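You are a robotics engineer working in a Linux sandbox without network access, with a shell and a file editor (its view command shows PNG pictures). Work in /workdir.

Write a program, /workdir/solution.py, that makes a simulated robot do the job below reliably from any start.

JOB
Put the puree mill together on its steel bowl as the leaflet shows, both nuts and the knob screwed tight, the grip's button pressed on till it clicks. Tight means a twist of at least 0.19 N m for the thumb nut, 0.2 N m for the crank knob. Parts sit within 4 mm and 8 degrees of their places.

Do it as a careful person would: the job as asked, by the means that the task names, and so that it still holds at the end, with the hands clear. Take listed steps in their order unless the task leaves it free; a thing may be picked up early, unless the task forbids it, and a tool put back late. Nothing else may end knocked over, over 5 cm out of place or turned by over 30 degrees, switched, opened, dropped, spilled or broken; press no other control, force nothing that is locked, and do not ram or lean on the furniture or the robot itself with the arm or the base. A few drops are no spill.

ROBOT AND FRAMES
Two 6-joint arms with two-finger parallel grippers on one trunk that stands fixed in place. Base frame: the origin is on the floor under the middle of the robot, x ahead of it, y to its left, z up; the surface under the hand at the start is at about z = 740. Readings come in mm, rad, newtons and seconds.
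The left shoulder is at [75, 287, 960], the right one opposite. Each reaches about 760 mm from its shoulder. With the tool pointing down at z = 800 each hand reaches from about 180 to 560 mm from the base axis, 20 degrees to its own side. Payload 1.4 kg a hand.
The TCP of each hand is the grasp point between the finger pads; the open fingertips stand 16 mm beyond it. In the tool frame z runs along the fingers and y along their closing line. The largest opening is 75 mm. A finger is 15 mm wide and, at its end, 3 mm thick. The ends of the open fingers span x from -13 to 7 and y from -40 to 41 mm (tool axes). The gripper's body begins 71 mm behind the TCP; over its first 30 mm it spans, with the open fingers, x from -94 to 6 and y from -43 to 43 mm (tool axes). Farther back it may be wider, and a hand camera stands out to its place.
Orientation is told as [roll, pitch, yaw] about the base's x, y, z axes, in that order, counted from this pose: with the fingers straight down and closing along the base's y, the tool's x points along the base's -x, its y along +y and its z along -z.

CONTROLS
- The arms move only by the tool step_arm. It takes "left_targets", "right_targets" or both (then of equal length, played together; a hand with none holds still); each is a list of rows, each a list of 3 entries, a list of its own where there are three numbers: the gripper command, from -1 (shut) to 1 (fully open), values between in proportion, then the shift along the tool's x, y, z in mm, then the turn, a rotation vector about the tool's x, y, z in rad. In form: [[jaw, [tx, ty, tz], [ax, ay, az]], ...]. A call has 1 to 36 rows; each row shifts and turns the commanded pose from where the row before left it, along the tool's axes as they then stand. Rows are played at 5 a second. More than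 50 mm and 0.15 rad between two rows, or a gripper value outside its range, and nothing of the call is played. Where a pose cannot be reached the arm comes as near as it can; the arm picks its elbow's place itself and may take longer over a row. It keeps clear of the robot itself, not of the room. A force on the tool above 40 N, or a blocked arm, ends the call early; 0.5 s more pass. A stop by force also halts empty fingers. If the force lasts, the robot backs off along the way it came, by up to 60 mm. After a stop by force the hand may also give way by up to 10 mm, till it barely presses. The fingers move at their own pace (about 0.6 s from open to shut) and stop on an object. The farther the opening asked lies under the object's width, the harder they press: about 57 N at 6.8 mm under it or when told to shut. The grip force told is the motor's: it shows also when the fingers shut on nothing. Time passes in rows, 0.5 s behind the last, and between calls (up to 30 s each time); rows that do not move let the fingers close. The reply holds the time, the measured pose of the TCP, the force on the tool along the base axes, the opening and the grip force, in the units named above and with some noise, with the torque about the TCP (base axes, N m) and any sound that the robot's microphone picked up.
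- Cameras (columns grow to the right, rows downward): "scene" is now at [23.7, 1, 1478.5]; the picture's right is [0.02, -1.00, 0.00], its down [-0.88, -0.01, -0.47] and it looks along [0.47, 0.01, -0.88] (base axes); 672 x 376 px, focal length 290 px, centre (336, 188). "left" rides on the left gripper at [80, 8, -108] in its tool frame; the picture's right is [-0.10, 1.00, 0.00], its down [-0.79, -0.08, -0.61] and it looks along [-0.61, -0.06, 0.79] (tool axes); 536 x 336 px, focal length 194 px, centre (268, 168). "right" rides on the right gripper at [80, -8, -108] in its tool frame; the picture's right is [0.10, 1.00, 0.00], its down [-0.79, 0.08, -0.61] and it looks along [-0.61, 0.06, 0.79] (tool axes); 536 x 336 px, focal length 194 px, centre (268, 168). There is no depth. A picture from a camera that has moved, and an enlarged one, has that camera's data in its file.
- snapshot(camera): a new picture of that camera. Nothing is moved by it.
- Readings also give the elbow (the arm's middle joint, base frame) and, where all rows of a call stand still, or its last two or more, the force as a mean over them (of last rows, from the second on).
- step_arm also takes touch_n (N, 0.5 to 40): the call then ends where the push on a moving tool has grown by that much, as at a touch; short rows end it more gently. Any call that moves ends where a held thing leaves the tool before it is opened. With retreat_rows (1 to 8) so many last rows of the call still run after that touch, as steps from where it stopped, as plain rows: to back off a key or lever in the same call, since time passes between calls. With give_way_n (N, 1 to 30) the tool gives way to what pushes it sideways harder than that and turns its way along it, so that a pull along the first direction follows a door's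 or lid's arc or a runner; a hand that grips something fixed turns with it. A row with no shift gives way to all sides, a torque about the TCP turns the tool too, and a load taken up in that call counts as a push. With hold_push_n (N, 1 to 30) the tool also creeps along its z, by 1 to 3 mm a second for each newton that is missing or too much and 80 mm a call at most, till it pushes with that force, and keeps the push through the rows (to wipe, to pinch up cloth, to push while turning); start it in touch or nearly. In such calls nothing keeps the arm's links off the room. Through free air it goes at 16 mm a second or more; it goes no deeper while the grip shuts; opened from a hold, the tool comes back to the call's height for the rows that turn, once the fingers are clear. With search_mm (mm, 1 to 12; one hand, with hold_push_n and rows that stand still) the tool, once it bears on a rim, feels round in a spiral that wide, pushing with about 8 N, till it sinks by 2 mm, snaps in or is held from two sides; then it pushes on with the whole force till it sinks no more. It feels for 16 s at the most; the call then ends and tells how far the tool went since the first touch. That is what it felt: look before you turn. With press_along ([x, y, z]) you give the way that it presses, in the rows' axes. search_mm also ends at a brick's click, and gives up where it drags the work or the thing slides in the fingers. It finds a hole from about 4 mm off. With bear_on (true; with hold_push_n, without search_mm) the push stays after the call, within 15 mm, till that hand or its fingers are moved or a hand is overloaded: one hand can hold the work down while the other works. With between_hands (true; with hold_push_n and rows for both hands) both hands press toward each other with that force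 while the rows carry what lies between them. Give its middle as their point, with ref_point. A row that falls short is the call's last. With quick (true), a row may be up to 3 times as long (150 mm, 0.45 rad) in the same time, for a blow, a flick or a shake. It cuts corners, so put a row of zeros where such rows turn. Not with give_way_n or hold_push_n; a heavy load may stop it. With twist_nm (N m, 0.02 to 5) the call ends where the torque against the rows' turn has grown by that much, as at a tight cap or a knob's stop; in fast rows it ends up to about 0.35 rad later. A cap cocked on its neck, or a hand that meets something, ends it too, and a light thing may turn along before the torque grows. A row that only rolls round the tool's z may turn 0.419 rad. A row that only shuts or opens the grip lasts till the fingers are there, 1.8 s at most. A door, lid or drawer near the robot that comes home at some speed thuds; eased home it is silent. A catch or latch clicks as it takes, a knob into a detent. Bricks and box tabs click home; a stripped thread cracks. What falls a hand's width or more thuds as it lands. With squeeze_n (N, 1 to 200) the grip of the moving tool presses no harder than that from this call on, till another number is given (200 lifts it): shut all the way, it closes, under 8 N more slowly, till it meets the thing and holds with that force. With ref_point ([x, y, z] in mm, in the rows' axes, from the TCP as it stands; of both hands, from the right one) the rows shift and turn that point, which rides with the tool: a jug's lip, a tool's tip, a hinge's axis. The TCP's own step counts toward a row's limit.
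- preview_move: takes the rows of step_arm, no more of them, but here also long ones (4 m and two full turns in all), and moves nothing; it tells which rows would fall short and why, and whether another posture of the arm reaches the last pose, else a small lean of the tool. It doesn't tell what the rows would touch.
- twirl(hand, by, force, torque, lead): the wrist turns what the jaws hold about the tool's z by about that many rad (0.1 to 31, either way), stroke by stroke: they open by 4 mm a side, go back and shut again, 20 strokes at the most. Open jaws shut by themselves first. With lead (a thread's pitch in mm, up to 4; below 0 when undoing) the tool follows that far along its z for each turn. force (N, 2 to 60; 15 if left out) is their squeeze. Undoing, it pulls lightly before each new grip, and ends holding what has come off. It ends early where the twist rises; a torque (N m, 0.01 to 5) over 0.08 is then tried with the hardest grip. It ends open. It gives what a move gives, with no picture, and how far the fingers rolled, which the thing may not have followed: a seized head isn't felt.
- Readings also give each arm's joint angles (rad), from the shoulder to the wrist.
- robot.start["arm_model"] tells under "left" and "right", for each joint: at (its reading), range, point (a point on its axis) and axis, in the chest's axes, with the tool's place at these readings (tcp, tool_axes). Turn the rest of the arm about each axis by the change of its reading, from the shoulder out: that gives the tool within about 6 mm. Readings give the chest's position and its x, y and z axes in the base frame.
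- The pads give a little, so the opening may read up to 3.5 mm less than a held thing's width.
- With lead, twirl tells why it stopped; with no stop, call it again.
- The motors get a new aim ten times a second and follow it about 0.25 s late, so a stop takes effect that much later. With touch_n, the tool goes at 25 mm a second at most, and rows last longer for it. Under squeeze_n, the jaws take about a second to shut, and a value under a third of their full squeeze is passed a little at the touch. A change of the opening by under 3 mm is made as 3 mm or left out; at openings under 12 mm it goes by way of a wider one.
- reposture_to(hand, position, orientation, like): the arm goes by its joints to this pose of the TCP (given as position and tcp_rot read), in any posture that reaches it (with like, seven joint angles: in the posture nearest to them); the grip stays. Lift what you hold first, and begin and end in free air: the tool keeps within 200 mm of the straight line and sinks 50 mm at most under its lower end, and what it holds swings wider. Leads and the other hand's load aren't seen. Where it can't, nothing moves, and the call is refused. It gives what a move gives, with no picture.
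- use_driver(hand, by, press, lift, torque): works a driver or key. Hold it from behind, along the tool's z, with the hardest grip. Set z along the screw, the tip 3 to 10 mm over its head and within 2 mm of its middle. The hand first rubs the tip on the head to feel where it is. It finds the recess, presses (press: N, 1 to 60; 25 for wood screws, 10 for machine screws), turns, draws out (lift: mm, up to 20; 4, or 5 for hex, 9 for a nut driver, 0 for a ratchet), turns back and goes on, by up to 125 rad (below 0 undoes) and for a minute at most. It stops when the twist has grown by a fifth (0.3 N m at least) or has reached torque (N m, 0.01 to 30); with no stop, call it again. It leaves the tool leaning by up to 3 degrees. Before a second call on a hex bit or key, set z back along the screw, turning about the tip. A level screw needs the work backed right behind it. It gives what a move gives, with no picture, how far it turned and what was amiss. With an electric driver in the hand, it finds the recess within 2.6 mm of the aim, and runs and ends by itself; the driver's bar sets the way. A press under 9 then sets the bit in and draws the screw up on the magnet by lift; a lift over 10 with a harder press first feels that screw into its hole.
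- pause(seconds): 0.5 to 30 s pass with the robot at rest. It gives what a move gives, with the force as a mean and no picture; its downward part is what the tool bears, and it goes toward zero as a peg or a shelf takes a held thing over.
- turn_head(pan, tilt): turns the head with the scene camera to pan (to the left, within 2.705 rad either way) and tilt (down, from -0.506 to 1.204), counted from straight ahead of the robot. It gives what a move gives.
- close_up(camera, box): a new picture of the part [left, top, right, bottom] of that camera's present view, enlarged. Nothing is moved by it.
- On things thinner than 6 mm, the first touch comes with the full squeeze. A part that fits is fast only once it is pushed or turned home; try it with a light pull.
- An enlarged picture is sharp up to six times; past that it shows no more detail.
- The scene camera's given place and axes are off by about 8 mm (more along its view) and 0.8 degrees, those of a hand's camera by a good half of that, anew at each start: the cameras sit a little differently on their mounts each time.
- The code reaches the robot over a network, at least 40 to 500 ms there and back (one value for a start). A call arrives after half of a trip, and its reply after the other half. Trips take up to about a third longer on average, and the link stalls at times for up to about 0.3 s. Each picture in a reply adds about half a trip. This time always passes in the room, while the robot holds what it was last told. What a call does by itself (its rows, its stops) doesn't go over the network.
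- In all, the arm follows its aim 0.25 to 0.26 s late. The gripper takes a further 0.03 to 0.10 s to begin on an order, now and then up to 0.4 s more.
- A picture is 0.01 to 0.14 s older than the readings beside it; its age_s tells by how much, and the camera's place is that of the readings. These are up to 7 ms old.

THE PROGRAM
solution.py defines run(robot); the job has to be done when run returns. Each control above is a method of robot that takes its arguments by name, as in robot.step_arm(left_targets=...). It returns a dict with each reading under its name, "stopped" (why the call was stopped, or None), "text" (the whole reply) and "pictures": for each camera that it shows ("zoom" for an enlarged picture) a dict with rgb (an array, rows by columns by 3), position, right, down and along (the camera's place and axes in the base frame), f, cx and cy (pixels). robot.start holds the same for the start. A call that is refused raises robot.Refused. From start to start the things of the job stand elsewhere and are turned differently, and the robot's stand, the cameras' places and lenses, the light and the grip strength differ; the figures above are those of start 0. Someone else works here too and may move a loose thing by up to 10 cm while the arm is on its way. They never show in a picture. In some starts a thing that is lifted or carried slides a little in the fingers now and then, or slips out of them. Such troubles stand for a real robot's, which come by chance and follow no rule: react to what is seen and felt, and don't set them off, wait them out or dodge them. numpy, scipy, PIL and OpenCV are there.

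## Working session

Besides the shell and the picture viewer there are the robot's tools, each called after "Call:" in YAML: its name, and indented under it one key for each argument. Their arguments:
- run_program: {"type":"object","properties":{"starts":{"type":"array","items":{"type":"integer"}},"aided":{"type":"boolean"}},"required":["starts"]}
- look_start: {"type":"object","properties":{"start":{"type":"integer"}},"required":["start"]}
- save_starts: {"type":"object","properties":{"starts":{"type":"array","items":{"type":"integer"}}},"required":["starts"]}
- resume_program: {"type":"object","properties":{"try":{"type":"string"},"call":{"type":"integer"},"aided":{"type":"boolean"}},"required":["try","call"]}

Start 0 reads:
time: 0.0
left_position: [259.9, 79.3, 1014.6]
left_tcp_rot: [-0.011, 0.005, -0.004]
left_ft_force: [-0.2, 0.7, 0.5]
left_wrist_torque: [-0.01, -0.01, 0.05]
left_gripper_width: 75.0
left_gripper_force: 0.1
left_joint angles: [0.73, 0.223, 0.0, 1.438, 1.477, 1.559, 0.726]
left_elbow: [119.0, 247.0, 1217.1]
right_position: [307.0, -121.7, 972.0]
right_tcp_rot: [-0.007, 0.023, 0.003]
right_ft_force: [-0.4, 0.6, -0.1]
right_wrist_torque: [0.01, 0.02, 0.03]
right_gripper_width: 75.0
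right_gripper_force: 0.0
right_joint angles: [0.548, 0.286, 0.0, 1.532, 1.346, 1.566, 0.545]
right_elbow: [141.0, -251.1, 1213.1]
chest position: [0.0, 0.1, 959.9]
chest axes: [[1.0, -0.0002, 0.0], [0.0002, 1.0, 0.0], [0.0, 0.0, 1.0]]
head pan, tilt: [0.016, 1.077]
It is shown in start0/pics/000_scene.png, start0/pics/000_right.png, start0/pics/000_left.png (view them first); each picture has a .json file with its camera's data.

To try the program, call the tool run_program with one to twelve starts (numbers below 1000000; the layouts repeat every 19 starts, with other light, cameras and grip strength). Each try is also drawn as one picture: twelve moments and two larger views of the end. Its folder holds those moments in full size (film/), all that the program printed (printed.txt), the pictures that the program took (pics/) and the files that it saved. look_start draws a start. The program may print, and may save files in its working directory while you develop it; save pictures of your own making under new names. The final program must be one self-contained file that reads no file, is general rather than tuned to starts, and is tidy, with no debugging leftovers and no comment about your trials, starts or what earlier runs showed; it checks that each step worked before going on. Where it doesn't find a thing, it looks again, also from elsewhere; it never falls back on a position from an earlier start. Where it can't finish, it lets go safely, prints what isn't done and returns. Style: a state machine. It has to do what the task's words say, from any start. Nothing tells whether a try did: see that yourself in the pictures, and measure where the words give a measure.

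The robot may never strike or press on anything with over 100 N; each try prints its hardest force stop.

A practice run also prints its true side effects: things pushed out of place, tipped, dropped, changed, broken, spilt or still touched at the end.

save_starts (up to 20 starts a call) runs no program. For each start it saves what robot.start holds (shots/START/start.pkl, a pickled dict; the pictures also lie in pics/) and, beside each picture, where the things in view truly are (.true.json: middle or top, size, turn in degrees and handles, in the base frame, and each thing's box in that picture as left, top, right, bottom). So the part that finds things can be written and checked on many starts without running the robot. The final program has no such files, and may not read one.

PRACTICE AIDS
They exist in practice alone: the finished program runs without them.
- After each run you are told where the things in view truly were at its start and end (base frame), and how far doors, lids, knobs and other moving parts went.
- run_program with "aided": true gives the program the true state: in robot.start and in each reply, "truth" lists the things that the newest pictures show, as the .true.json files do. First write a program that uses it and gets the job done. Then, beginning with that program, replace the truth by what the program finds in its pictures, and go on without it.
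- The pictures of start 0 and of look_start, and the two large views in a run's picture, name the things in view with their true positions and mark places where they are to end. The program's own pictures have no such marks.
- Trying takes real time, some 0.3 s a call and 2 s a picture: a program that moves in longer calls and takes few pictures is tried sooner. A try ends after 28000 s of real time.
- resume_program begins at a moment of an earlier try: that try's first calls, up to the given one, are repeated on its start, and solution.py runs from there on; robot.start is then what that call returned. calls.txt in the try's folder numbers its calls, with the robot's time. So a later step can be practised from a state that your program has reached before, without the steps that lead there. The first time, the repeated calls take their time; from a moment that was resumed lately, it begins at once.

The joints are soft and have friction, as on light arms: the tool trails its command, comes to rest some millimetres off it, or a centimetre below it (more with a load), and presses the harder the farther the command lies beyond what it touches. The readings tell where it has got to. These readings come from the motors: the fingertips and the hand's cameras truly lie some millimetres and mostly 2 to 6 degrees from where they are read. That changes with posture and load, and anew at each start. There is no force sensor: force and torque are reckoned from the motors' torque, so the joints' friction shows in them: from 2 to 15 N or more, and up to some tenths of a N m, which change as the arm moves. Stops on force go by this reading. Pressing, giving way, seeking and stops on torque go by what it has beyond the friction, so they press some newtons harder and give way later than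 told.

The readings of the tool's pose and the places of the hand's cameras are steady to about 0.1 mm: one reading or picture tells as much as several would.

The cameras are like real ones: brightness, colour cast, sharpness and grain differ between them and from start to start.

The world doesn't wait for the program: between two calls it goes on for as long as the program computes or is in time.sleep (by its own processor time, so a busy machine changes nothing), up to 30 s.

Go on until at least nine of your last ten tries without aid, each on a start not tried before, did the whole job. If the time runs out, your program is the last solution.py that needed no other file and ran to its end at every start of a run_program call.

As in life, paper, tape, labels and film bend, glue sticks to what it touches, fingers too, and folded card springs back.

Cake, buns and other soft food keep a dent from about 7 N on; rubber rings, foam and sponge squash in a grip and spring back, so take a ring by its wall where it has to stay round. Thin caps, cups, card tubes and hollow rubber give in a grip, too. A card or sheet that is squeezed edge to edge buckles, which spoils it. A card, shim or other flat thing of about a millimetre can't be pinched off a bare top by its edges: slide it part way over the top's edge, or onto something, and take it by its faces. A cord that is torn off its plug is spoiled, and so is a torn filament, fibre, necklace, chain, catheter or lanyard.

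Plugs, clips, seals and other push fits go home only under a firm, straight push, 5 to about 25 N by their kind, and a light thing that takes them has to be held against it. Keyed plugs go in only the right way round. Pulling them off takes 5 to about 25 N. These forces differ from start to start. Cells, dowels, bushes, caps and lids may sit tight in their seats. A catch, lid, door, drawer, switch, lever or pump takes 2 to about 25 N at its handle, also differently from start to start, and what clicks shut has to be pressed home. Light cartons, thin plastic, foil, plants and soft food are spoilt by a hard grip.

```bash
cd /workdir && ls -laR . | head -50 && cat start0/pics/*.json && nproc && free -g && python3 -c "import numpy, scipy, cv2, PIL; print(numpy.__version__, scipy.__version__, cv2.__version__)"
```

```text
.:
total 16
drwxr-xr-x  4 agent agent 4096 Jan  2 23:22 .
drwxr-xr-x 22 root  root  4096 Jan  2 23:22 ..
drwxr-xr-x  2 agent agent 4096 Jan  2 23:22 pics
drwxr-xr-x  3 agent agent 4096 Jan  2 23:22 start0

./pics:
total 8
drwxr-xr-x 2 agent agent 4096 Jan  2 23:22 .
drwxr-xr-x 4 agent agent 4096 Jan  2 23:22 ..

./start0:
total 12
drwxr-xr-x 3 agent agent 4096 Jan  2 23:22 .
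drwxr-xr-x 4 agent agent 4096 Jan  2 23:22 ..
drwxr-xr-x 2 agent agent 4096 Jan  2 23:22 pics

./start0/pics:
total 832
drwxr-xr-x 2 agent agent   4096 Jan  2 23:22 .
drwxr-xr-x 3 agent agent   4096 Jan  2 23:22 ..
-rw-r--r-- 1 agent agent    194 Jan  1  1970 000_left.json
-rw-r--r-- 1 agent agent 251597 Jan  1  1970 000_left.png
-rw-r--r-- 1 agent agent    197 Jan  1  1970 000_right.json
-rw-r--r-- 1 agent agent 234825 Jan  1  1970 000_right.png
-rw-r--r-- 1 agent agent    191 Jan  1  1970 000_scene.json
-rw-r--r-- 1 agent agent 338498 Jan  1  1970 000_scene.png
{"position": [181.4, 87.6, 1122.6], "right": [0.101, 0.9949, -0.0114], "down": [0.79, -0.0732, 0.6089], "along": [0.6049, -0.0705, -0.7932], "f": 193.5, "cx": 268.0, "cy": 168.0, "age_s": 0.027}{"position": [230.7, -128.8, 1081.5], "right": [-0.1013, 0.9949, -0.0054], "down": [0.7996, 0.0846, 0.5946], "along": [0.5919, 0.0559, -0.804], "f": 193.5, "cx": 268.0, "cy": 168.0, "age_s": 0.047}{"position": [23.7, 1.0, 1478.5], "right": [0.0151, -0.9999, 0.0], "down": [-0.88, -0.0133, -0.4748], "along": [0.4747, 0.0072, -0.8801], "f": 290.2, "cx": 336.0, "cy": 188.0, "age_s": 0.032}2
               total        used        free      shared  buff/cache   available
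Mem:               3           0           3           0           0           3
Swap:              0           0           0
2.3.5 1.16.1 4.12.0
```

View /workdir/start0/pics/000_scene.png

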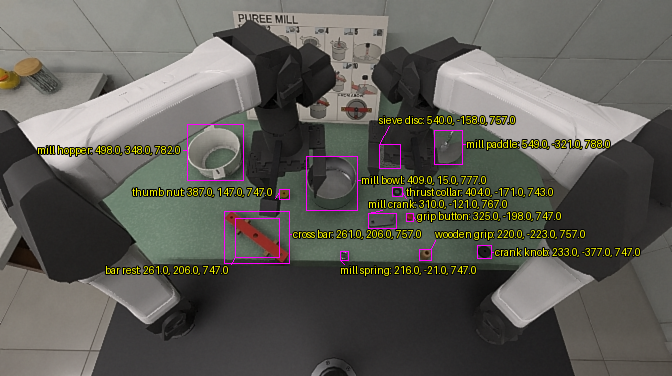

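View /workdir/start0/pics/000_right.png

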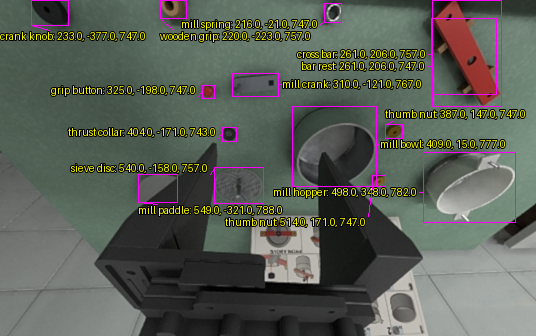

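View /workdir/start0/pics/000_left.png

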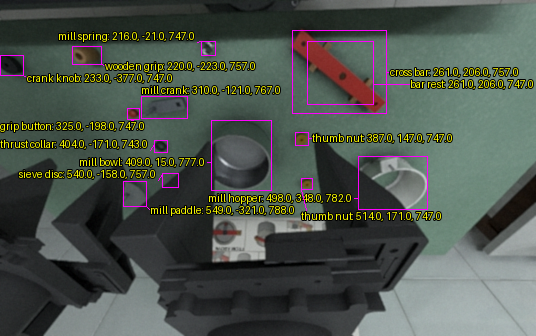

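Call:
save_starts:
  starts: [0,1,2,3,4,5,6,7,8,9,10,11,12,13,14,15,16,17,18]

```text
shots/0: start.pkl, pics/000_scene.true.json, pics/000_right.true.json, pics/000_left.true.json
shots/1: start.pkl, pics/000_scene.true.json, pics/000_right.true.json, pics/000_left.true.json
shots/2: start.pkl, pics/000_scene.true.json, pics/000_right.true.json, pics/000_left.true.json
shots/3: start.pkl, pics/000_scene.true.json, pics/000_right.true.json, pics/000_left.true.json
shots/4: start.pkl, pics/000_scene.true.json, pics/000_right.true.json, pics/000_left.true.json
shots/5: start.pkl, pics/000_scene.true.json, pics/000_right.true.json, pics/000_left.true.json
shots/6: start.pkl, pics/000_scene.true.json, pics/000_right.true.json, pics/000_left.true.json
shots/7: start.pkl, pics/000_scene.true.json, pics/000_right.true.json, pics/000_left.true.json
shots/8: start.pkl, pics/000_scene.true.json, pics/000_right.true.json, pics/000_left.true.json
shots/9: start.pkl, pics/000_scene.true.json, pics/000_right.true.json, pics/000_left.true.json
shots/10: start.pkl, pics/000_scene.true.json, pics/000_right.true.json, pics/000_left.true.json
shots/11: start.pkl, pics/000_scene.true.json, pics/000_right.true.json, pics/000_left.true.json
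shots/12: start.pkl, pics/000_scene.true.json, pics/000_right.true.json, pics/000_left.true.json
shots/13: start.pkl, pics/000_scene.true.json, pics/000_right.true.json, pics/000_left.true.json
shots/14: start.pkl, pics/000_scene.true.json, pics/000_right.true.json, pics/000_left.true.json
shots/15: start.pkl, pics/000_scene.true.json, pics/000_right.true.json, pics/000_left.true.json
shots/16: start.pkl, pics/000_scene.true.json, pics/000_right.true.json, pics/000_left.true.json
shots/17: start.pkl, pics/000_scene.true.json, pics/000_right.true.json, pics/000_left.true.json
shots/18: start.pkl, pics/000_scene.true.json, pics/000_right.true.json, pics/000_left.true.json
```

```bash
cd /workdir && ls shots/0 shots/0/pics && cat shots/0/pics/000_scene.true.json && python3 -c "
import pickle
s=pickle.load(open('shots/0/start.pkl','rb'))
for k,v in s.items():
    if k=='pictures':
        for c,p in v.items(): print(c,{kk:(vv if kk!='rgb' else vv.shape) for kk,vv in p.items()})
    else: print(k,repr(v))
"
```

```text
shots/0:
pics
start.pkl

shots/0/pics:
000_left.json
000_left.png
000_left.true.json
000_right.json
000_right.png
000_right.true.json
000_scene.json
000_scene.png
000_scene.true.json
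{"time_s": 0.0, "things": [{"name": "mill bowl", "centre": [409.0, 15.0, 777.0], "size": [132.0, 132.0, 74.0], "yaw": -110.0, "tilt": 0, "foot_top_z": [740.0, 814.0], "box": [306, 156, 357, 210]}, {"name": "mill hopper", "centre": [498.0, 348.0, 782.0], "size": [200.0, 144.0, 84.0], "yaw": -159.0, "tilt": 0, "foot_top_z": [740.0, 824.0], "box": [187, 124, 243, 180]}, {"name": "sieve disc", "centre": [540.0, -158.0, 757.0], "size": [112.0, 112.0, 35.0], "yaw": 81.0, "tilt": 0, "foot_top_z": [740.0, 775.0], "box": [379, 144, 400, 168]}, {"name": "mill paddle", "centre": [549.0, -321.0, 788.0], "size": [106.0, 106.0, 96.0], "yaw": -41.0, "tilt": 0, "foot_top_z": [740.0, 836.0], "box": [434, 130, 462, 164]}, {"name": "mill spring", "centre": [216.0, -21.0, 747.0], "size": [19.0, 18.0, 15.0], "yaw": 135.0, "tilt": 0, "foot_top_z": [740.0, 755.0], "box": [340, 251, 348, 260]}, {"name": "thrust collar", "centre": [404.0, -171.0, 743.0], "size": [26.0, 26.0, 6.0], "yaw": 120.0, "tilt": 0, "foot_top_z": [740.0, 746.0], "box": [392, 187, 402, 196]}, {"name": "cross bar", "centre": [261.0, 206.0, 757.0], "size": [200.0, 26.0, 6.0], "yaw": -125.0, "tilt": 0, "foot_top_z": [754.0, 760.0], "box": [224, 211, 289, 263]}, {"name": "mill crank", "centre": [310.0, -121.0, 767.0], "size": [70.0, 22.0, 54.0], "yaw": -83.0, "tilt": 0, "foot_top_z": [740.0, 794.0], "box": [368, 213, 396, 228]}, {"name": "wooden grip", "centre": [220.0, -223.0, 757.0], "size": [24.0, 23.0, 34.0], "yaw": -119.0, "tilt": 0, "foot_top_z": [740.0, 774.0], "box": [419, 249, 431, 260]}, {"name": "thumb nut", "centre": [387.0, 147.0, 747.0], "size": [26.0, 26.0, 14.0], "yaw": -9.0, "tilt": 0, "foot_top_z": [740.0, 754.0], "box": [279, 189, 289, 199]}, {"name": "thumb nut", "centre": [514.0, 171.0, 747.0], "size": [26.0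, 26.0, 14.0], "yaw": -157.0, "tilt": 0, "foot_top_z": [740.0, 754.0]}, {"name": "crank knob", "centre": [233.0, -377.0, 747.0], "size": [30.0, 30.0, 14.0], "yaw": 168.0, "tilt": 0, "foot_top_z": [740.0, 754.0], "box": [477, 245, 491, 258]}, {"name": "grip button", "centre": [325.0, -198.0, 747.0], "size": [17.0, 17.0, 14.0], "yaw": -38.0, "tilt": 0, "foot_top_z": [740.0, 754.0], "box": [406, 213, 413, 221]}, {"name": "bar rest", "centre": [261.0, 206.0, 747.0], "size": [110.0, 48.0, 14.0], "yaw": -125.0, "tilt": 0, "foot_top_z": [740.0, 754.0], "box": [235, 218, 279, 257]}]}stopped None
text 'time: 0.0\nleft_position: [259.9, 79.3, 1014.6]\nleft_tcp_rot: [-0.011, 0.005, -0.004]\nleft_ft_force: [-0.2, 0.7, 0.5]\nleft_wrist_torque: [-0.01, -0.01, 0.05]\nleft_gripper_width: 75.0\nleft_gripper_force: 0.1\nleft_joint angles: [0.73, 0.223, 0.0, 1.438, 1.477, 1.559, 0.726]\nleft_elbow: [119.0, 247.0, 1217.1]\nright_position: [307.0, -121.7, 972.0]\nright_tcp_rot: [-0.007, 0.023, 0.003]\nright_ft_force: [-0.4, 0.6, -0.1]\nright_wrist_torque: [0.01, 0.02, 0.03]\nright_gripper_width: 75.0\nright_gripper_force: 0.0\nright_joint angles: [0.548, 0.286, 0.0, 1.532, 1.346, 1.566, 0.545]\nright_elbow: [141.0, -251.1, 1213.1]\nchest position: [0.0, 0.1, 959.9]\nchest axes: [[1.0, -0.0002, 0.0], [0.0002, 1.0, 0.0], [0.0, 0.0, 1.0]]\nhead pan, tilt: [0.016, 1.077]'
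time 0.0
left_position [259.9, 79.3, 1014.6]
left_tcp_rot [-0.011, 0.005, -0.004]
left_ft_force [-0.2, 0.7, 0.5]
left_wrist_torque [-0.01, -0.01, 0.05]
left_gripper_width 75.0
left_gripper_force 0.1
left_joint angles [0.73, 0.223, 0.0, 1.438, 1.477, 1.559, 0.726]
left_elbow [119.0, 247.0, 1217.1]
right_position [307.0, -121.7, 972.0]
right_tcp_rot [-0.007, 0.023, 0.003]
right_ft_force [-0.4, 0.6, -0.1]
right_wrist_torque [0.01, 0.02, 0.03]
right_gripper_width 75.0
right_gripper_force 0.0
right_joint angles [0.548, 0.286, 0.0, 1.532, 1.346, 1.566, 0.545]
right_elbow [141.0, -251.1, 1213.1]
chest position [0.0, 0.1, 959.9]
chest axes [[1.0, -0.0002, 0.0], [0.0002, 1.0, 0.0], [0.0, 0.0, 1.0]]
head pan, tilt [0.016, 1.077]
scene {'position': array([2.3700e+01, 1.0000e+00, 1.4785e+03]), 'right': array([ 0.0151, -0.9999,  0.    ]), 'down': array([-0.88  , -0.0133, -0.4748]), 'along': array([ 0.4747,  0.0072, -0.8801]), 'f': 290.2, 'cx': 336.0, 'cy': 188.0, 'age_s': 0.032, 'rgb': (376, 672, 3)}
right {'position': array([ 230.7, -128.8, 1081.5]), 'right': array([-0.1013,  0.9949, -0.0054]), 'down': array([0.7996, 0.0846, 0.5946]), 'along': array([ 0.5919,  0.0559, -0.804 ]), 'f': 193.5, 'cx': 268.0, 'cy': 168.0, 'age_s': 0.047, 'rgb': (336, 536, 3)}
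left {'position': array([ 181.4,   87.6, 1122.6]), 'right': array([ 0.101 ,  0.9949, -0.0114]), 'down': array([ 0.79  , -0.0732,  0.6089]), 'along': array([ 0.6049, -0.0705, -0.7932]), 'f': 193.5, 'cx': 268.0, 'cy': 168.0, 'age_s': 0.027, 'rgb': (336, 536, 3)}
arm_model {'left': {'at': [0.73042, 0.22393, 0.0, 1.43867, 1.47585, 1.5591, 0.72658], 'range': [[-2.58309, 3.01942], [-1.53589, 2.05949], [0.0, 0.0], [0.03491, 3.05433], [-1.53589, 1.53589], [0.03491, 3.10669], [-2.05949, 2.05949]], 'point': [[60.0, 300.0, -40.9], [74.9, 286.6, 0.0], [74.9, 286.6, 0.0], [118.6, 247.5, 257.4], [304.4, 81.1, 294.7], [334.0, 54.6, 220.8], [304.4, 80.6, 185.4]], 'axis': [[0.0, 0.0, -1.0], [0.6671, 0.7449, 0.0], [0.0, 0.0, 0.0], [0.6671, 0.7449, 0.0], [0.6671, 0.7449, 0.0], [0.7449, -0.6671, 0.0031], [0.0055, 0.0108, 0.9999]], 'slides': [False, False, False, False, False, False, False], 'tcp': [259.7, 79.3, 54.6], 'tool_axes': [[-1.0, 0.0039, 0.0055], [0.0038, 0.9999, -0.0108], [-0.0055, -0.0108, -0.9999]]}, 'right': {'at': [0.54786, 0.28676, 0.0, 1.53205, 1.3453, 1.56591, 0.54402], 'range': [[-2.58309, 3.01942], [-1.53589, 2.05949], [0.0, 0.0], [0.03491, 3.05433], [-1.53589, 1.53589], [0.03491, 3.10669], [-2.05949, 2.05949]], 'point': [[60.0, -300.0, -40.9], [77.1, -289.6, 0.0], [77.1, -289.6, 0.0], [140.8, -250.7, 253.2], [356.1, -119.3, 251.2], [388.4, -99.6, 176.3], [353.9, -120.4, 141.9]], 'axis': [[0.0, 0.0, 1.0], [-0.5209, 0.8536, 0.0], [0.0, 0.0, 0.0], [-0.5209, 0.8536, 0.0], [-0.5209, 0.8536, 0.0], [-0.8534, -0.5207, 0.0226], [-0.0218, -0.0076, -0.9997]], 'slides': [False, False, False, False, False, False, False], 'tcp': [307.1, -121.6, 11.9], 'tool_axes': [[-0.9998, -0.0037, 0.0219], [-0.0039, 1.0, -0.0075], [-0.0218, -0.0076, -0.9997]]}}
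```

```bash
cd /workdir && python3 -c "
import json,pickle
for i in range(19):
    th={}
    for c in ['scene','left','right']:
        for t in json.load(open(f'shots/{i}/pics/000_{c}.true.json'))['things']:
            th[(t['name'],tuple(t['centre']))]=t
    s=pickle.load(open(f'shots/{i}/start.pkl','rb'))
    print('== start',i,s['left_position'],s['right_position'],s['chest position'],s['head pan, tilt'],s['pictures']['scene']['f'],s['pictures']['left']['f'],s['pictures']['right']['f'])
    for t in th.values(): print('  ',t['name'],t['centre'],t['size'],t['yaw'],t['tilt'],t['foot_top_z'], [k for k in t if k not in ('name','centre','size','yaw','tilt','foot_top_z','box')])
" > layouts.txt; head -100 layouts.txt; grep == layouts.txt
```

```text
== start 0 [259.9, 79.3, 1014.6] [307.0, -121.7, 972.0] [0.0, 0.1, 959.9] [0.016, 1.077] 290.2 193.5 193.5
   mill bowl [409.0, 15.0, 777.0] [132.0, 132.0, 74.0] -110.0 0 [740.0, 814.0] []
   mill hopper [498.0, 348.0, 782.0] [200.0, 144.0, 84.0] -159.0 0 [740.0, 824.0] []
   sieve disc [540.0, -158.0, 757.0] [112.0, 112.0, 35.0] 81.0 0 [740.0, 775.0] []
   mill paddle [549.0, -321.0, 788.0] [106.0, 106.0, 96.0] -41.0 0 [740.0, 836.0] []
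   mill spring [216.0, -21.0, 747.0] [19.0, 18.0, 15.0] 135.0 0 [740.0, 755.0] []
   thrust collar [404.0, -171.0, 743.0] [26.0, 26.0, 6.0] 120.0 0 [740.0, 746.0] []
   cross bar [261.0, 206.0, 757.0] [200.0, 26.0, 6.0] -125.0 0 [754.0, 760.0] []
   mill crank [310.0, -121.0, 767.0] [70.0, 22.0, 54.0] -83.0 0 [740.0, 794.0] []
   wooden grip [220.0, -223.0, 757.0] [24.0, 23.0, 34.0] -119.0 0 [740.0, 774.0] []
   thumb nut [387.0, 147.0, 747.0] [26.0, 26.0, 14.0] -9.0 0 [740.0, 754.0] []
   thumb nut [514.0, 171.0, 747.0] [26.0, 26.0, 14.0] -157.0 0 [740.0, 754.0] []
   crank knob [233.0, -377.0, 747.0] [30.0, 30.0, 14.0] 168.0 0 [740.0, 754.0] []
   grip button [325.0, -198.0, 747.0] [17.0, 17.0, 14.0] -38.0 0 [740.0, 754.0] []
   bar rest [261.0, 206.0, 747.0] [110.0, 48.0, 14.0] -125.0 0 [740.0, 754.0] []
== start 1 [309.0, 125.8, 1004.8] [298.2, -151.3, 972.3] [-0.1, 0.1, 960.0] [0.021, 1.086] 235.6 193.5 193.5
   mill bowl [510.0, 14.0, 777.0] [132.0, 132.0, 74.0] 91.0 0 [740.0, 814.0] []
   mill hopper [484.0, 294.0, 782.0] [200.0, 144.0, 84.0] 96.0 0 [740.0, 824.0] []
   sieve disc [542.0, -210.0, 757.0] [112.0, 112.0, 35.0] -74.0 0 [740.0, 775.0] []
   mill paddle [451.0, -372.0, 788.0] [106.0, 106.0, 96.0] -28.0 0 [740.0, 836.0] []
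   mill spring [362.0, -202.0, 747.0] [19.0, 18.0, 15.0] -149.0 0 [740.0, 755.0] []
   thrust collar [307.0, -12.0, 743.0] [26.0, 26.0, 6.0] 173.0 0 [740.0, 746.0] []
   cross bar [350.0, 163.0, 757.0] [200.0, 26.0, 6.0] -93.0 0 [754.0, 760.0] []
   mill crank [479.0, 157.0, 767.0] [70.0, 22.0, 54.0] 175.0 0 [740.0, 794.0] []
   wooden grip [340.0, -86.0, 757.0] [24.0, 23.0, 34.0] -17.0 0 [740.0, 774.0] []
   thumb nut [402.0, 40.0, 747.0] [26.0, 26.0, 14.0] 179.0 0 [740.0, 754.0] []
   thumb nut [611.0, -75.0, 747.0] [26.0, 26.0, 14.0] 29.0 0 [740.0, 754.0] []
   crank knob [272.0, -175.0, 747.0] [30.0, 30.0, 14.0] -84.0 0 [740.0, 754.0] []
   grip button [470.0, -98.0, 747.0] [17.0, 17.0, 14.0] 159.0 0 [740.0, 754.0] []
   bar rest [350.0, 163.0, 747.0] [110.0, 48.0, 14.0] -93.0 0 [740.0, 754.0] []
== start 2 [273.4, 9.1, 973.1] [347.1, -283.5, 971.9] [-0.0, -0.2, 960.1] [-0.159, 1.063] 243.1 193.5 193.5
   mill bowl [451.0, -72.0, 777.0] [132.0, 132.0, 74.0] -70.0 0 [740.0, 814.0] []
   mill hopper [509.0, 217.0, 782.0] [200.0, 144.0, 84.0] 170.0 0 [740.0, 824.0] []
   sieve disc [534.0, -304.0, 757.0] [112.0, 112.0, 35.0] 75.0 0 [740.0, 775.0] []
   mill paddle [421.0, -471.0, 788.0] [106.0, 106.0, 96.0] 45.0 0 [740.0, 836.0] []
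   mill spring [337.0, -20.0, 747.0] [19.0, 18.0, 15.0] 112.0 0 [740.0, 755.0] []
   thrust collar [357.0, 52.0, 743.0] [26.0, 26.0, 6.0] -100.0 0 [740.0, 746.0] []
   cross bar [308.0, 194.0, 757.0] [200.0, 26.0, 6.0] -110.0 0 [754.0, 760.0] []
   mill crank [306.0, -228.0, 767.0] [70.0, 22.0, 54.0] -24.0 0 [740.0, 794.0] []
   wooden grip [271.0, -338.0, 757.0] [24.0, 23.0, 34.0] 176.0 0 [740.0, 774.0] []
   thumb nut [300.0, -131.0, 747.0] [26.0, 26.0, 14.0] -29.0 0 [740.0, 754.0] []
   thumb nut [586.0, -4.0, 747.0] [26.0, 26.0, 14.0] 179.0 0 [740.0, 754.0] []
   crank knob [397.0, -252.0, 747.0] [30.0, 30.0, 14.0] 175.0 0 [740.0, 754.0] []
   grip button [289.0, -282.0, 747.0] [17.0, 17.0, 14.0] -48.0 0 [740.0, 754.0] []
   bar rest [308.0, 194.0, 747.0] [110.0, 48.0, 14.0] -110.0 0 [740.0, 754.0] []
== start 3 [271.0, 36.1, 973.3] [284.2, -273.2, 972.5] [-0.0, -0.2, 960.2] [-0.18, 1.009] 303.1 193.5 193.5
   mill bowl [513.0, -78.0, 777.0] [132.0, 132.0, 74.0] 92.0 0 [740.0, 814.0] []
   mill hopper [600.0, 189.0, 782.0] [200.0, 144.0, 84.0] -112.0 0 [740.0, 824.0] []
   sieve disc [623.0, -251.0, 757.0] [112.0, 112.0, 35.0] -93.0 0 [740.0, 775.0] []
   mill paddle [548.0, -437.0, 788.0] [106.0, 106.0, 96.0] -21.0 0 [740.0, 836.0] []
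   mill spring [407.0, -171.0, 747.0] [19.0, 18.0, 15.0] -1.0 0 [740.0, 755.0] []
   thrust collar [438.0, -390.0, 743.0] [26.0, 26.0, 6.0] -74.0 0 [740.0, 746.0] []
   cross bar [431.0, 134.0, 757.0] [200.0, 26.0, 6.0] -101.0 0 [754.0, 760.0] []
   mill crank [635.0, 15.0, 767.0] [70.0, 22.0, 54.0] -71.0 0 [740.0, 794.0] []
   wooden grip [401.0, -107.0, 757.0] [24.0, 23.0, 34.0] 163.0 0 [740.0, 774.0] []
   thumb nut [356.0, -45.0, 747.0] [26.0, 26.0, 14.0] 58.0 0 [740.0, 754.0] []
   thumb nut [353.0, 92.0, 747.0] [26.0, 26.0, 14.0] 28.0 0 [740.0, 754.0] []
   crank knob [326.0, -187.0, 747.0] [30.0, 30.0, 14.0] 61.0 0 [740.0, 754.0] []
   grip button [627.0, -338.0, 747.0] [17.0, 17.0, 14.0] -105.0 0 [740.0, 754.0] []
   bar rest [431.0, 134.0, 747.0] [110.0, 48.0, 14.0] -101.0 0 [740.0, 754.0] []
== start 4 [273.2, 16.7, 973.7] [318.4, -298.1, 1010.2] [-0.0, 0.2, 960.3] [-0.232, 0.92] 291.0 193.5 193.5
   mill bowl [567.0, -27.0, 777.0] [132.0, 132.0, 74.0] -110.0 0 [740.0, 814.0] []
   mill hopper [551.0, 203.0, 782.0] [200.0, 144.0, 84.0] 89.0 0 [740.0, 824.0] []
   sieve disc [581.0, -203.0, 757.0] [112.0, 112.0, 35.0] -92.0 0 [740.0, 775.0] []
   mill paddle [520.0, -352.0, 788.0] [106.0, 106.0, 96.0] 8.0 0 [740.0, 836.0] []
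   mill spring [331.0, -21.0, 747.0] [19.0, 18.0, 15.0] 127.0 0 [740.0, 755.0] []
   thrust collar [370.0, -74.0, 743.0] [26.0, 26.0, 6.0] -141.0 0 [740.0, 746.0] []
   cross bar [358.0, 142.0, 757.0] [200.0, 26.0, 6.0] -116.0 0 [754.0, 760.0] []
   mill crank [412.0, -471.0, 767.0] [70.0, 22.0, 54.0] -119.0 0 [740.0, 794.0] []
   wooden grip [634.0, -325.0, 757.0] [24.0, 23.0, 34.0] -91.0 0 [740.0, 774.0] []
   thumb nut [359.0, -175.0, 747.0] [26.0, 26.0, 14.0] 133.0 0 [740.0, 754.0] []
   thumb nut [427.0, -127.0, 747.0] [26.0, 26.0, 14.0] -128.0 0 [740.0, 754.0] []
   crank knob [440.0, -215.0, 747.0] [30.0, 30.0, 14.0] -134.0 0 [740.0, 754.0] []
   grip button [488.0, -498.0, 747.0] [17.0, 17.0, 14.0] -164.0 0 [740.0, 754.0] []
   bar rest [358.0, 142.0, 747.0] [110.0, 48.0, 14.0] -116.0 0 [740.0, 754.0] []
== start 5 [300.4, 142.9, 971.6] [319.2, -99.8, 971.3] [0.1, 0.1, 959.9] [-0.082, 1.072] 249.0 193.5 193.5
   mill bowl [465.0, 122.0, 777.0] [132.0, 132.0, 74.0] -63.0 0 [740.0, 814.0] []
   mill hopper [645.0, 412.0, 782.0] [200.0, 144.0, 84.0] 93.0 0 [740.0, 824.0] []
   sieve disc [558.0, -71.0, 757.0] [112.0, 112.0, 35.0] 11.0 0 [740.0, 775.0] []
   mill paddle [446.0, -348.0, 788.0] [106.0, 106.0, 96.0] 165.0 0 [740.0, 836.0] []
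   mill spring [377.0, -90.0, 747.0] [19.0, 18.0, 15.0] -67.0 0 [740.0, 755.0] []
   thrust collar [276.0, 359.0, 743.0] [26.0, 26.0, 6.0] -113.0 0 [740.0, 746.0] []
   cross bar [347.0, 349.0, 757.0] [200.0, 26.0, 6.0] -87.0 0 [754.0, 760.0] []
   mill crank [344.0, -198.0, 767.0] [70.0, 22.0, 54.0] 84.0 0 [740.0, 794.0] []
   wooden grip [319.0, -86.0, 757.0] [24.0, 23.0, 34.0] 74.0 0 [740.0, 774.0] []
   thumb nut [338.0, 209.0, 747.0] [26.0, 26.0, 14.0] -131.0 0 [740.0, 754.0] []
   thumb nut [319.0, 18.0, 747.0] [26.0, 26.0, 14.0] 122.0 0 [740.0, 754.0] []
   crank knob [263.0, -34.0, 747.0] [30.0, 30.0, 14.0] 150.0 0 [740.0, 754.0] []
   grip button [325.0, -129.0, 747.0] [17.0, 17.0, 14.0] -128.0 0 [740.0, 754.0] []
   bar rest [347.0, 349.0, 747.0] [110.0, 48.0, 14.0] -87.0 0 [740.0, 754.0] []
== start 6 [319.2, 103.2, 972.0] [238.0, -489.3, 971.2] [-0.1, -0.1, 960.1] [-0.141, 1.105] 236.4 193.5 193.5
   mill bowl [546.0, 11.0, 777.0] [132.0, 132.0, 74.0] -14.0 0 [740.0, 814.0] []
   mill hopper [568.0, 311.0, 782.0] [200.0, 144.0, 84.0] 98.0 0 [740.0, 824.0] []
   sieve disc [576.0, -170.0, 757.0] [112.0, 112.0, 35.0] 131.0 0 [740.0, 775.0] []
   mill paddle [582.0, -412.0, 788.0] [106.0, 106.0, 96.0] -3.0 0 [740.0, 836.0] []
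   mill spring [409.0, 110.0, 747.0] [19.0, 18.0, 15.0] -75.0 0 [740.0, 755.0] []
   thrust collar [480.0, -290.0, 743.0] [26.0, 26.0, 6.0] 92.0 0 [740.0, 746.0] []
   cross bar [362.0, 207.0, 757.0] [200.0, 26.0, 6.0] -91.0 0 [754.0, 760.0] []
   mill crank [341.0, 46.0, 767.0] [70.0, 22.0, 54.0] -78.0 0 [740.0, 794.0] []
   wooden grip [369.0, -349.0, 757.0] [24.0, 23.0, 34.0] 87.0 0 [740.0, 774.0] []
== start 0 [259.9, 79.3, 1014.6] [307.0, -121.7, 972.0] [0.0, 0.1, 959.9] [0.016, 1.077] 290.2 193.5 193.5
== start 1 [309.0, 125.8, 1004.8] [298.2, -151.3, 972.3] [-0.1, 0.1, 960.0] [0.021, 1.086] 235.6 193.5 193.5
== start 2 [273.4, 9.1, 973.1] [347.1, -283.5, 971.9] [-0.0, -0.2, 960.1] [-0.159, 1.063] 243.1 193.5 193.5
== start 3 [271.0, 36.1, 973.3] [284.2, -273.2, 972.5] [-0.0, -0.2, 960.2] [-0.18, 1.009] 303.1 193.5 193.5
== start 4 [273.2, 16.7, 973.7] [318.4, -298.1, 1010.2] [-0.0, 0.2, 960.3] [-0.232, 0.92] 291.0 193.5 193.5
== start 5 [300.4, 142.9, 971.6] [319.2, -99.8, 971.3] [0.1, 0.1, 959.9] [-0.082, 1.072] 249.0 193.5 193.5
== start 6 [319.2, 103.2, 972.0] [238.0, -489.3, 971.2] [-0.1, -0.1, 960.1] [-0.141, 1.105] 236.4 193.5 193.5
== start 7 [310.7, 119.1, 973.3] [311.7, -118.5, 972.3] [0.1, -0.0, 959.9] [0.073, 1.201] 256.2 193.5 193.5
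== start 8 [273.9, 15.5, 973.3] [323.4, -278.8, 972.2] [0.1, -0.1, 960.1] [-0.199, 1.028] 306.5 193.5 193.5
== start 9 [308.9, 382.4, 997.4] [299.4, -255.7, 971.2] [0.1, -0.1, 960.0] [-0.134, 1.028] 270.0 193.5 193.5
== start 10 [267.5, -51.0, 974.0] [297.1, -457.1, 993.2] [0.1, -0.0, 960.1] [-0.412, 1.143] 243.1 193.5 193.5
== start 11 [300.3, 147.4, 972.3] [253.4, -98.1, 1010.5] [-0.0, 0.0, 959.9] [0.077, 1.096] 262.5 193.5 193.5
== start 12 [312.6, 117.6, 972.4] [315.5, -104.9, 971.7] [0.1, 0.1, 960.1] [0.148, 1.127] 267.2 193.5 193.5
== start 13 [271.7, 32.4, 972.4] [295.7, -260.8, 972.7] [0.1, 0.1, 960.1] [-0.354, 1.009] 238.2 193.5 193.5
== start 14 [264.4, 66.3, 973.4] [336.7, -269.6, 972.5] [-0.0, -0.1, 959.9] [-0.168, 1.051] 285.6 193.5 193.5
== start 15 [263.3, 70.3, 972.1] [288.2, -169.4, 992.9] [0.1, -0.0, 959.9] [-0.185, 1.038] 298.0 193.5 193.5
== start 16 [335.9, 208.3, 971.8] [281.2, -433.6, 969.0] [-0.1, -0.1, 960.1] [-0.016, 1.035] 283.4 193.5 193.5
== start 17 [299.9, 147.1, 972.5] [263.5, -71.6, 972.0] [0.1, -0.0, 960.0] [0.023, 1.1] 264.5 193.5 193.5
== start 18 [299.1, 257.4, 972.4] [290.9, -416.7, 992.2] [-0.1, 0.0, 960.2] [0.161, 1.065] 267.1 193.5 193.5
```

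```bash
cd /workdir && python3 -c "
from PIL import Image
for k in range(2):
    W=Image.new('RGB',(672*3,376*3))
    for j in range(9):
        i=k*9+j+1
        W.paste(Image.open(f'shots/{i}/pics/000_scene.png'),(672*(j%3),376*(j//3)))
    W.save(f'm{k}.png')
"
```

```text
(no output)
```

View /workdir/m0.png

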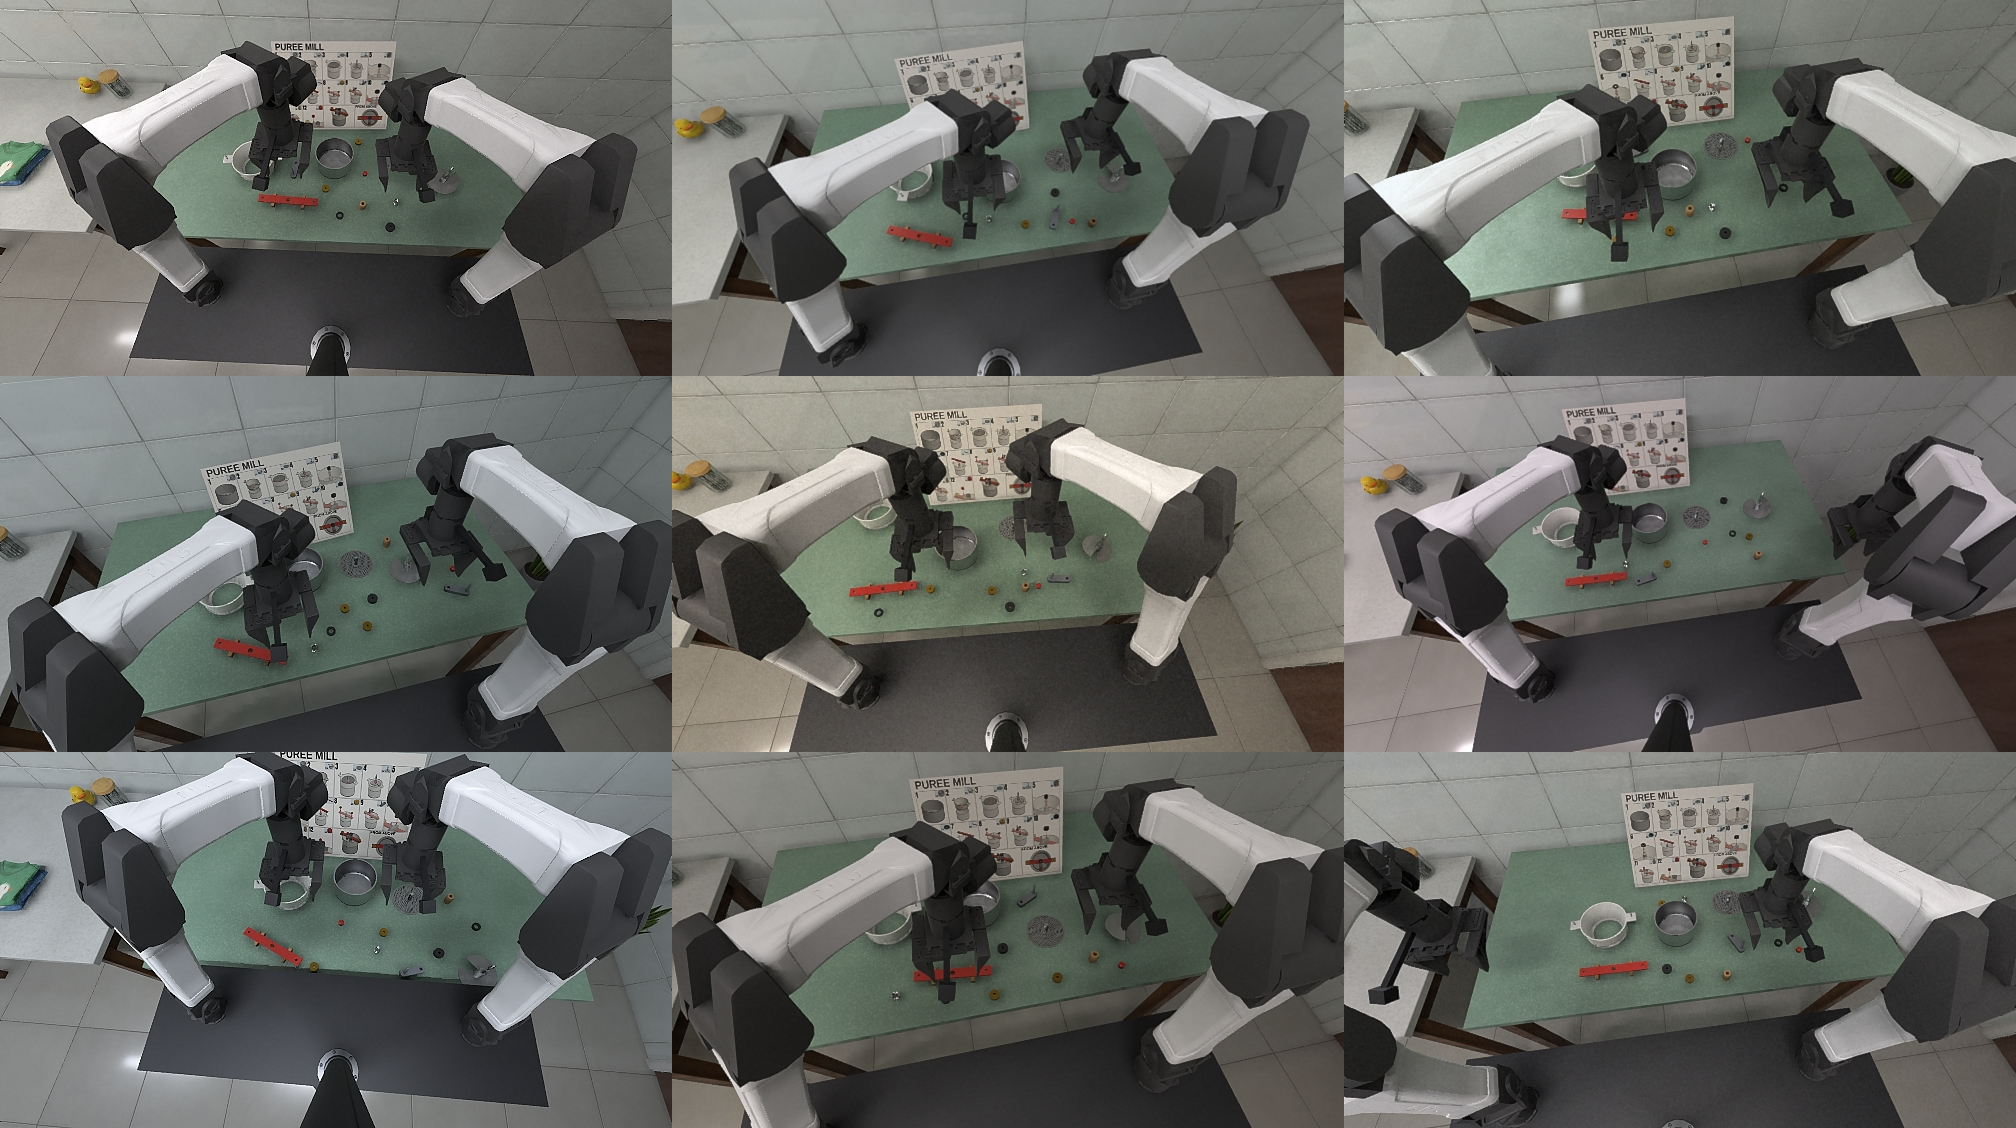

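```bash
cd /workdir && cat > solution.py <<'EOF'
import numpy as np, os, sys, time
from scipy.spatial.transform import Rotation as Rot
R0=np.diag([-1.,1,-1])
def rot_of(rpy): return Rot.from_euler('xyz',rpy).as_matrix()@R0
def rows_to(p0,Ra,p1,Rb,jaw=1,step=45,ang=0.14):
    rv=Rot.from_matrix(Ra.T@Rb).as_rotvec()
    n=int(max(1,np.ceil(np.linalg.norm(p1-p0)/step),np.ceil(np.linalg.norm(rv)/ang)))
    rows=[];R=Ra
    for i in range(n):
        rows.append([jaw,(R.T@(p1-p0)/n).tolist(),(rv/n).tolist()])
        R=R@Rot.from_rotvec(rv/n).as_matrix()
    return rows
def run(robot):
    print(os.getcwd(), sys.path, os.listdir('.'), os.cpu_count())
    try: print(os.listdir('/workdir'))
    except Exception as e: print(e)
    s=robot.start
    for h,sg in (('left',1),('right',-1)):
        p=np.array(s[h+'_position']);R=rot_of(s[h+'_tcp_rot'])
        r=robot.step_arm(**{h+'_targets':rows_to(p,R,np.array([260,sg*400,1000.]),R)+rows_to(np.array([260,sg*400,1000.]),R,np.array([120,sg*530,1000.]),rot_of([0,0,sg*1.2]))})
        print(r['text']); print(r.keys(), r['pictures'].keys())
    r=robot.turn_head(pan=0,tilt=0.85)
    print(r['text'], r['pictures'].keys())
    r=robot.snapshot(camera='scene')
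    print(r['text'], r.get('truth'))
    c=r['pictures']['scene']
    def proj(P):
        d=np.array(P)-c['position']
        return np.array([c['cx']+c['f']*d@c['right']/(d@c['along']),c['cy']+c['f']*d@c['down']/(d@c['along'])])
    tr=r['truth']
    tr=tr['things'] if isinstance(tr,dict) else tr
    for t in tr:
        u,v=proj(t['centre'])
        z=robot.close_up(camera='scene',box=[int(u-50),int(v-30),int(u+50),int(v+30)])
        print(t['name'],z['text'],{k:(x if k!='rgb' else x.shape) for k,x in z['pictures']['zoom'].items()})
    for y in (60,110,160):
        for x in (230,320):
            z=robot.close_up(camera='scene',box=[x,y,x+112,y+62])
EOF
```

```text
(no output)
```

Call:
run_program:
  starts: [0]
  aided: true

```text
start 0: the program ran to its end; ended at 12 s after 24 calls; force stops 0; side effects: none; picture: runs/002_start0/film.png
truly, at the start (base frame, mm): mill bowl middle [409.0, 15.0, 777.0], turned -110.0 degrees; mill hopper middle [498.0, 348.0, 782.0], turned -159.0 degrees; sieve disc middle [540.0, -158.0, 757.0], turned 81.0 degrees; mill paddle middle [549.0, -321.0, 788.0], turned -41.0 degrees; mill spring middle [216.0, -21.0, 747.0], turned 135.0 degrees; thrust collar middle [404.0, -171.0, 743.0], turned 120.0 degrees; cross bar middle [261.0, 206.0, 757.0], turned -125.0 degrees; mill crank middle [310.0, -121.0, 767.0], turned -83.0 degrees; wooden grip middle [220.0, -223.0, 757.0], turned -119.0 degrees; thumb nut middle [387.0, 147.0, 747.0], turned -9.0 degrees; thumb nut middle [514.0, 171.0, 747.0], turned -157.0 degrees; crank knob middle [233.0, -377.0, 747.0], turned 168.0 degrees; grip button middle [325.0, -198.0, 747.0], turned -38.0 degrees; bar rest middle [261.0, 206.0, 747.0], turned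 -125.0 degrees
truly, at the end (base frame, mm): mill bowl middle [409.0, 15.0, 777.0], turned -110.0 degrees; mill hopper middle [498.0, 348.0, 782.0], turned -159.0 degrees; sieve disc middle [540.0, -158.0, 757.0], turned 81.0 degrees; mill paddle middle [549.0, -321.0, 788.0], turned -41.0 degrees; mill spring middle [216.0, -21.0, 747.0], turned 135.0 degrees; thrust collar middle [404.0, -171.0, 743.0], turned 120.0 degrees; cross bar middle [261.0, 206.0, 757.0], turned -125.0 degrees; mill crank middle [310.0, -121.0, 767.0], turned -83.0 degrees; wooden grip middle [220.0, -223.0, 757.0], turned -119.0 degrees; thumb nut middle [387.0, 147.0, 747.0], turned -9.0 degrees; thumb nut middle [514.0, 171.0, 747.0], turned -157.0 degrees; crank knob middle [233.0, -377.0, 747.0], turned 168.0 degrees; grip button middle [325.0, -198.0, 747.0], turned -38.0 degrees; bar rest middle [261.0, 206.0, 747.0], turned -125.0 degrees
'right': array([ 0.0016, -1.    ,  0.    ]), 'down': array([-0.7513, -0.0012, -0.66  ]), 'along': array([ 0.66  ,  0.0011, -0.7513]), 'f': 1818.8, 'cx': 868.7, 'cy': -639.2, 'age_s': 0.044, 'rgb': (376, 672, 3)}
mill crank 6.27 times; it has an f, cx and cy of its own {'position': array([3.9100e+01, 1.0000e-01, 1.4961e+03]), 'right': array([ 0.0016, -1.    ,  0.    ]), 'down': array([-0.7513, -0.0012, -0.66  ]), 'along': array([ 0.66  ,  0.0011, -0.7513]), 'f': 1818.8, 'cx': 35.2, 'cy': -501.3, 'age_s': 0.037, 'rgb': (376, 672, 3)}
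wooden grip 6.27 times; it has an f, cx and cy of its own {'position': array([3.9100e+01, 1.0000e-01, 1.4961e+03]), 'right': array([ 0.0016, -1.    ,  0.    ]), 'down': array([-0.7513, -0.0012, -0.66  ]), 'along': array([ 0.66  ,  0.0011, -0.7513]), 'f': 1818.8, 'cx': -265.6, 'cy': -758.3, 'age_s': 0.031, 'rgb': (376, 672, 3)}
thumb nut 6.27 times; it has an f, cx and cy of its own {'position': array([3.9100e+01, 1.0000e-01, 1.4961e+03]), 'right': array([ 0.0016, -1.    ,  0.    ]), 'down': array([-0.7513, -0.0012, -0.66  ]), 'along': array([ 0.66  ,  0.0011, -0.7513]), 'f': 1818.8, 'cx': 674.4, 'cy': -344.7, 'age_s': 0.025, 'rgb': (376, 672, 3)}
thumb nut 6.27 times; it has an f, cx and cy of its own {'position': array([3.9100e+01, 1.0000e-01, 1.4961e+03]), 'right': array([ 0.0016, -1.    ,  0.    ]), 'down': array([-0.7513, -0.0012, -0.66  ]), 'along': array([ 0.66  ,  0.0011, -0.7513]), 'f': 1818.8, 'cx': 693.2, 'cy': -94.0, 'age_s': 0.041, 'rgb': (376, 672, 3)}
crank knob 6.27 times; it has an f, cx and cy of its own {'position': array([3.9100e+01, 1.0000e-01, 1.4961e+03]), 'right': array([ 0.0016, -1.    ,  0.    ]), 'down': array([-0.7513, -0.0012, -0.66  ]), 'along': array([ 0.66  ,  0.0011, -0.7513]), 'f': 1818.8, 'cx': -654.1, 'cy': -726.9, 'age_s': 0.035, 'rgb': (376, 672, 3)}
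grip button 6.27 times; it has an f, cx and cy of its own {'position': array([3.9100e+01, 1.0000e-01, 1.4961e+03]), 'right': array([ 0.0016, -1.    ,  0.    ]), 'down': array([-0.7513, -0.0012, -0.66  ]), 'along': array([ 0.66  ,  0.0011, -0.7513]), 'f': 1818.8, 'cx': -140.3, 'cy': -488.8, 'age_s': 0.029, 'rgb': (376, 672, 3)}
bar rest 6.27 times; it has an f, cx and cy of its own {'position': array([3.9100e+01, 1.0000e-01, 1.4961e+03]), 'right': array([ 0.0016, -1.    ,  0.    ]), 'down': array([-0.7513, -0.0012, -0.66  ]), 'along': array([ 0.66  ,  0.0011, -0.7513]), 'f': 1818.8, 'cx': 868.7, 'cy': -645.5, 'age_s': 0.022, 'rgb': (376, 672, 3)}
```

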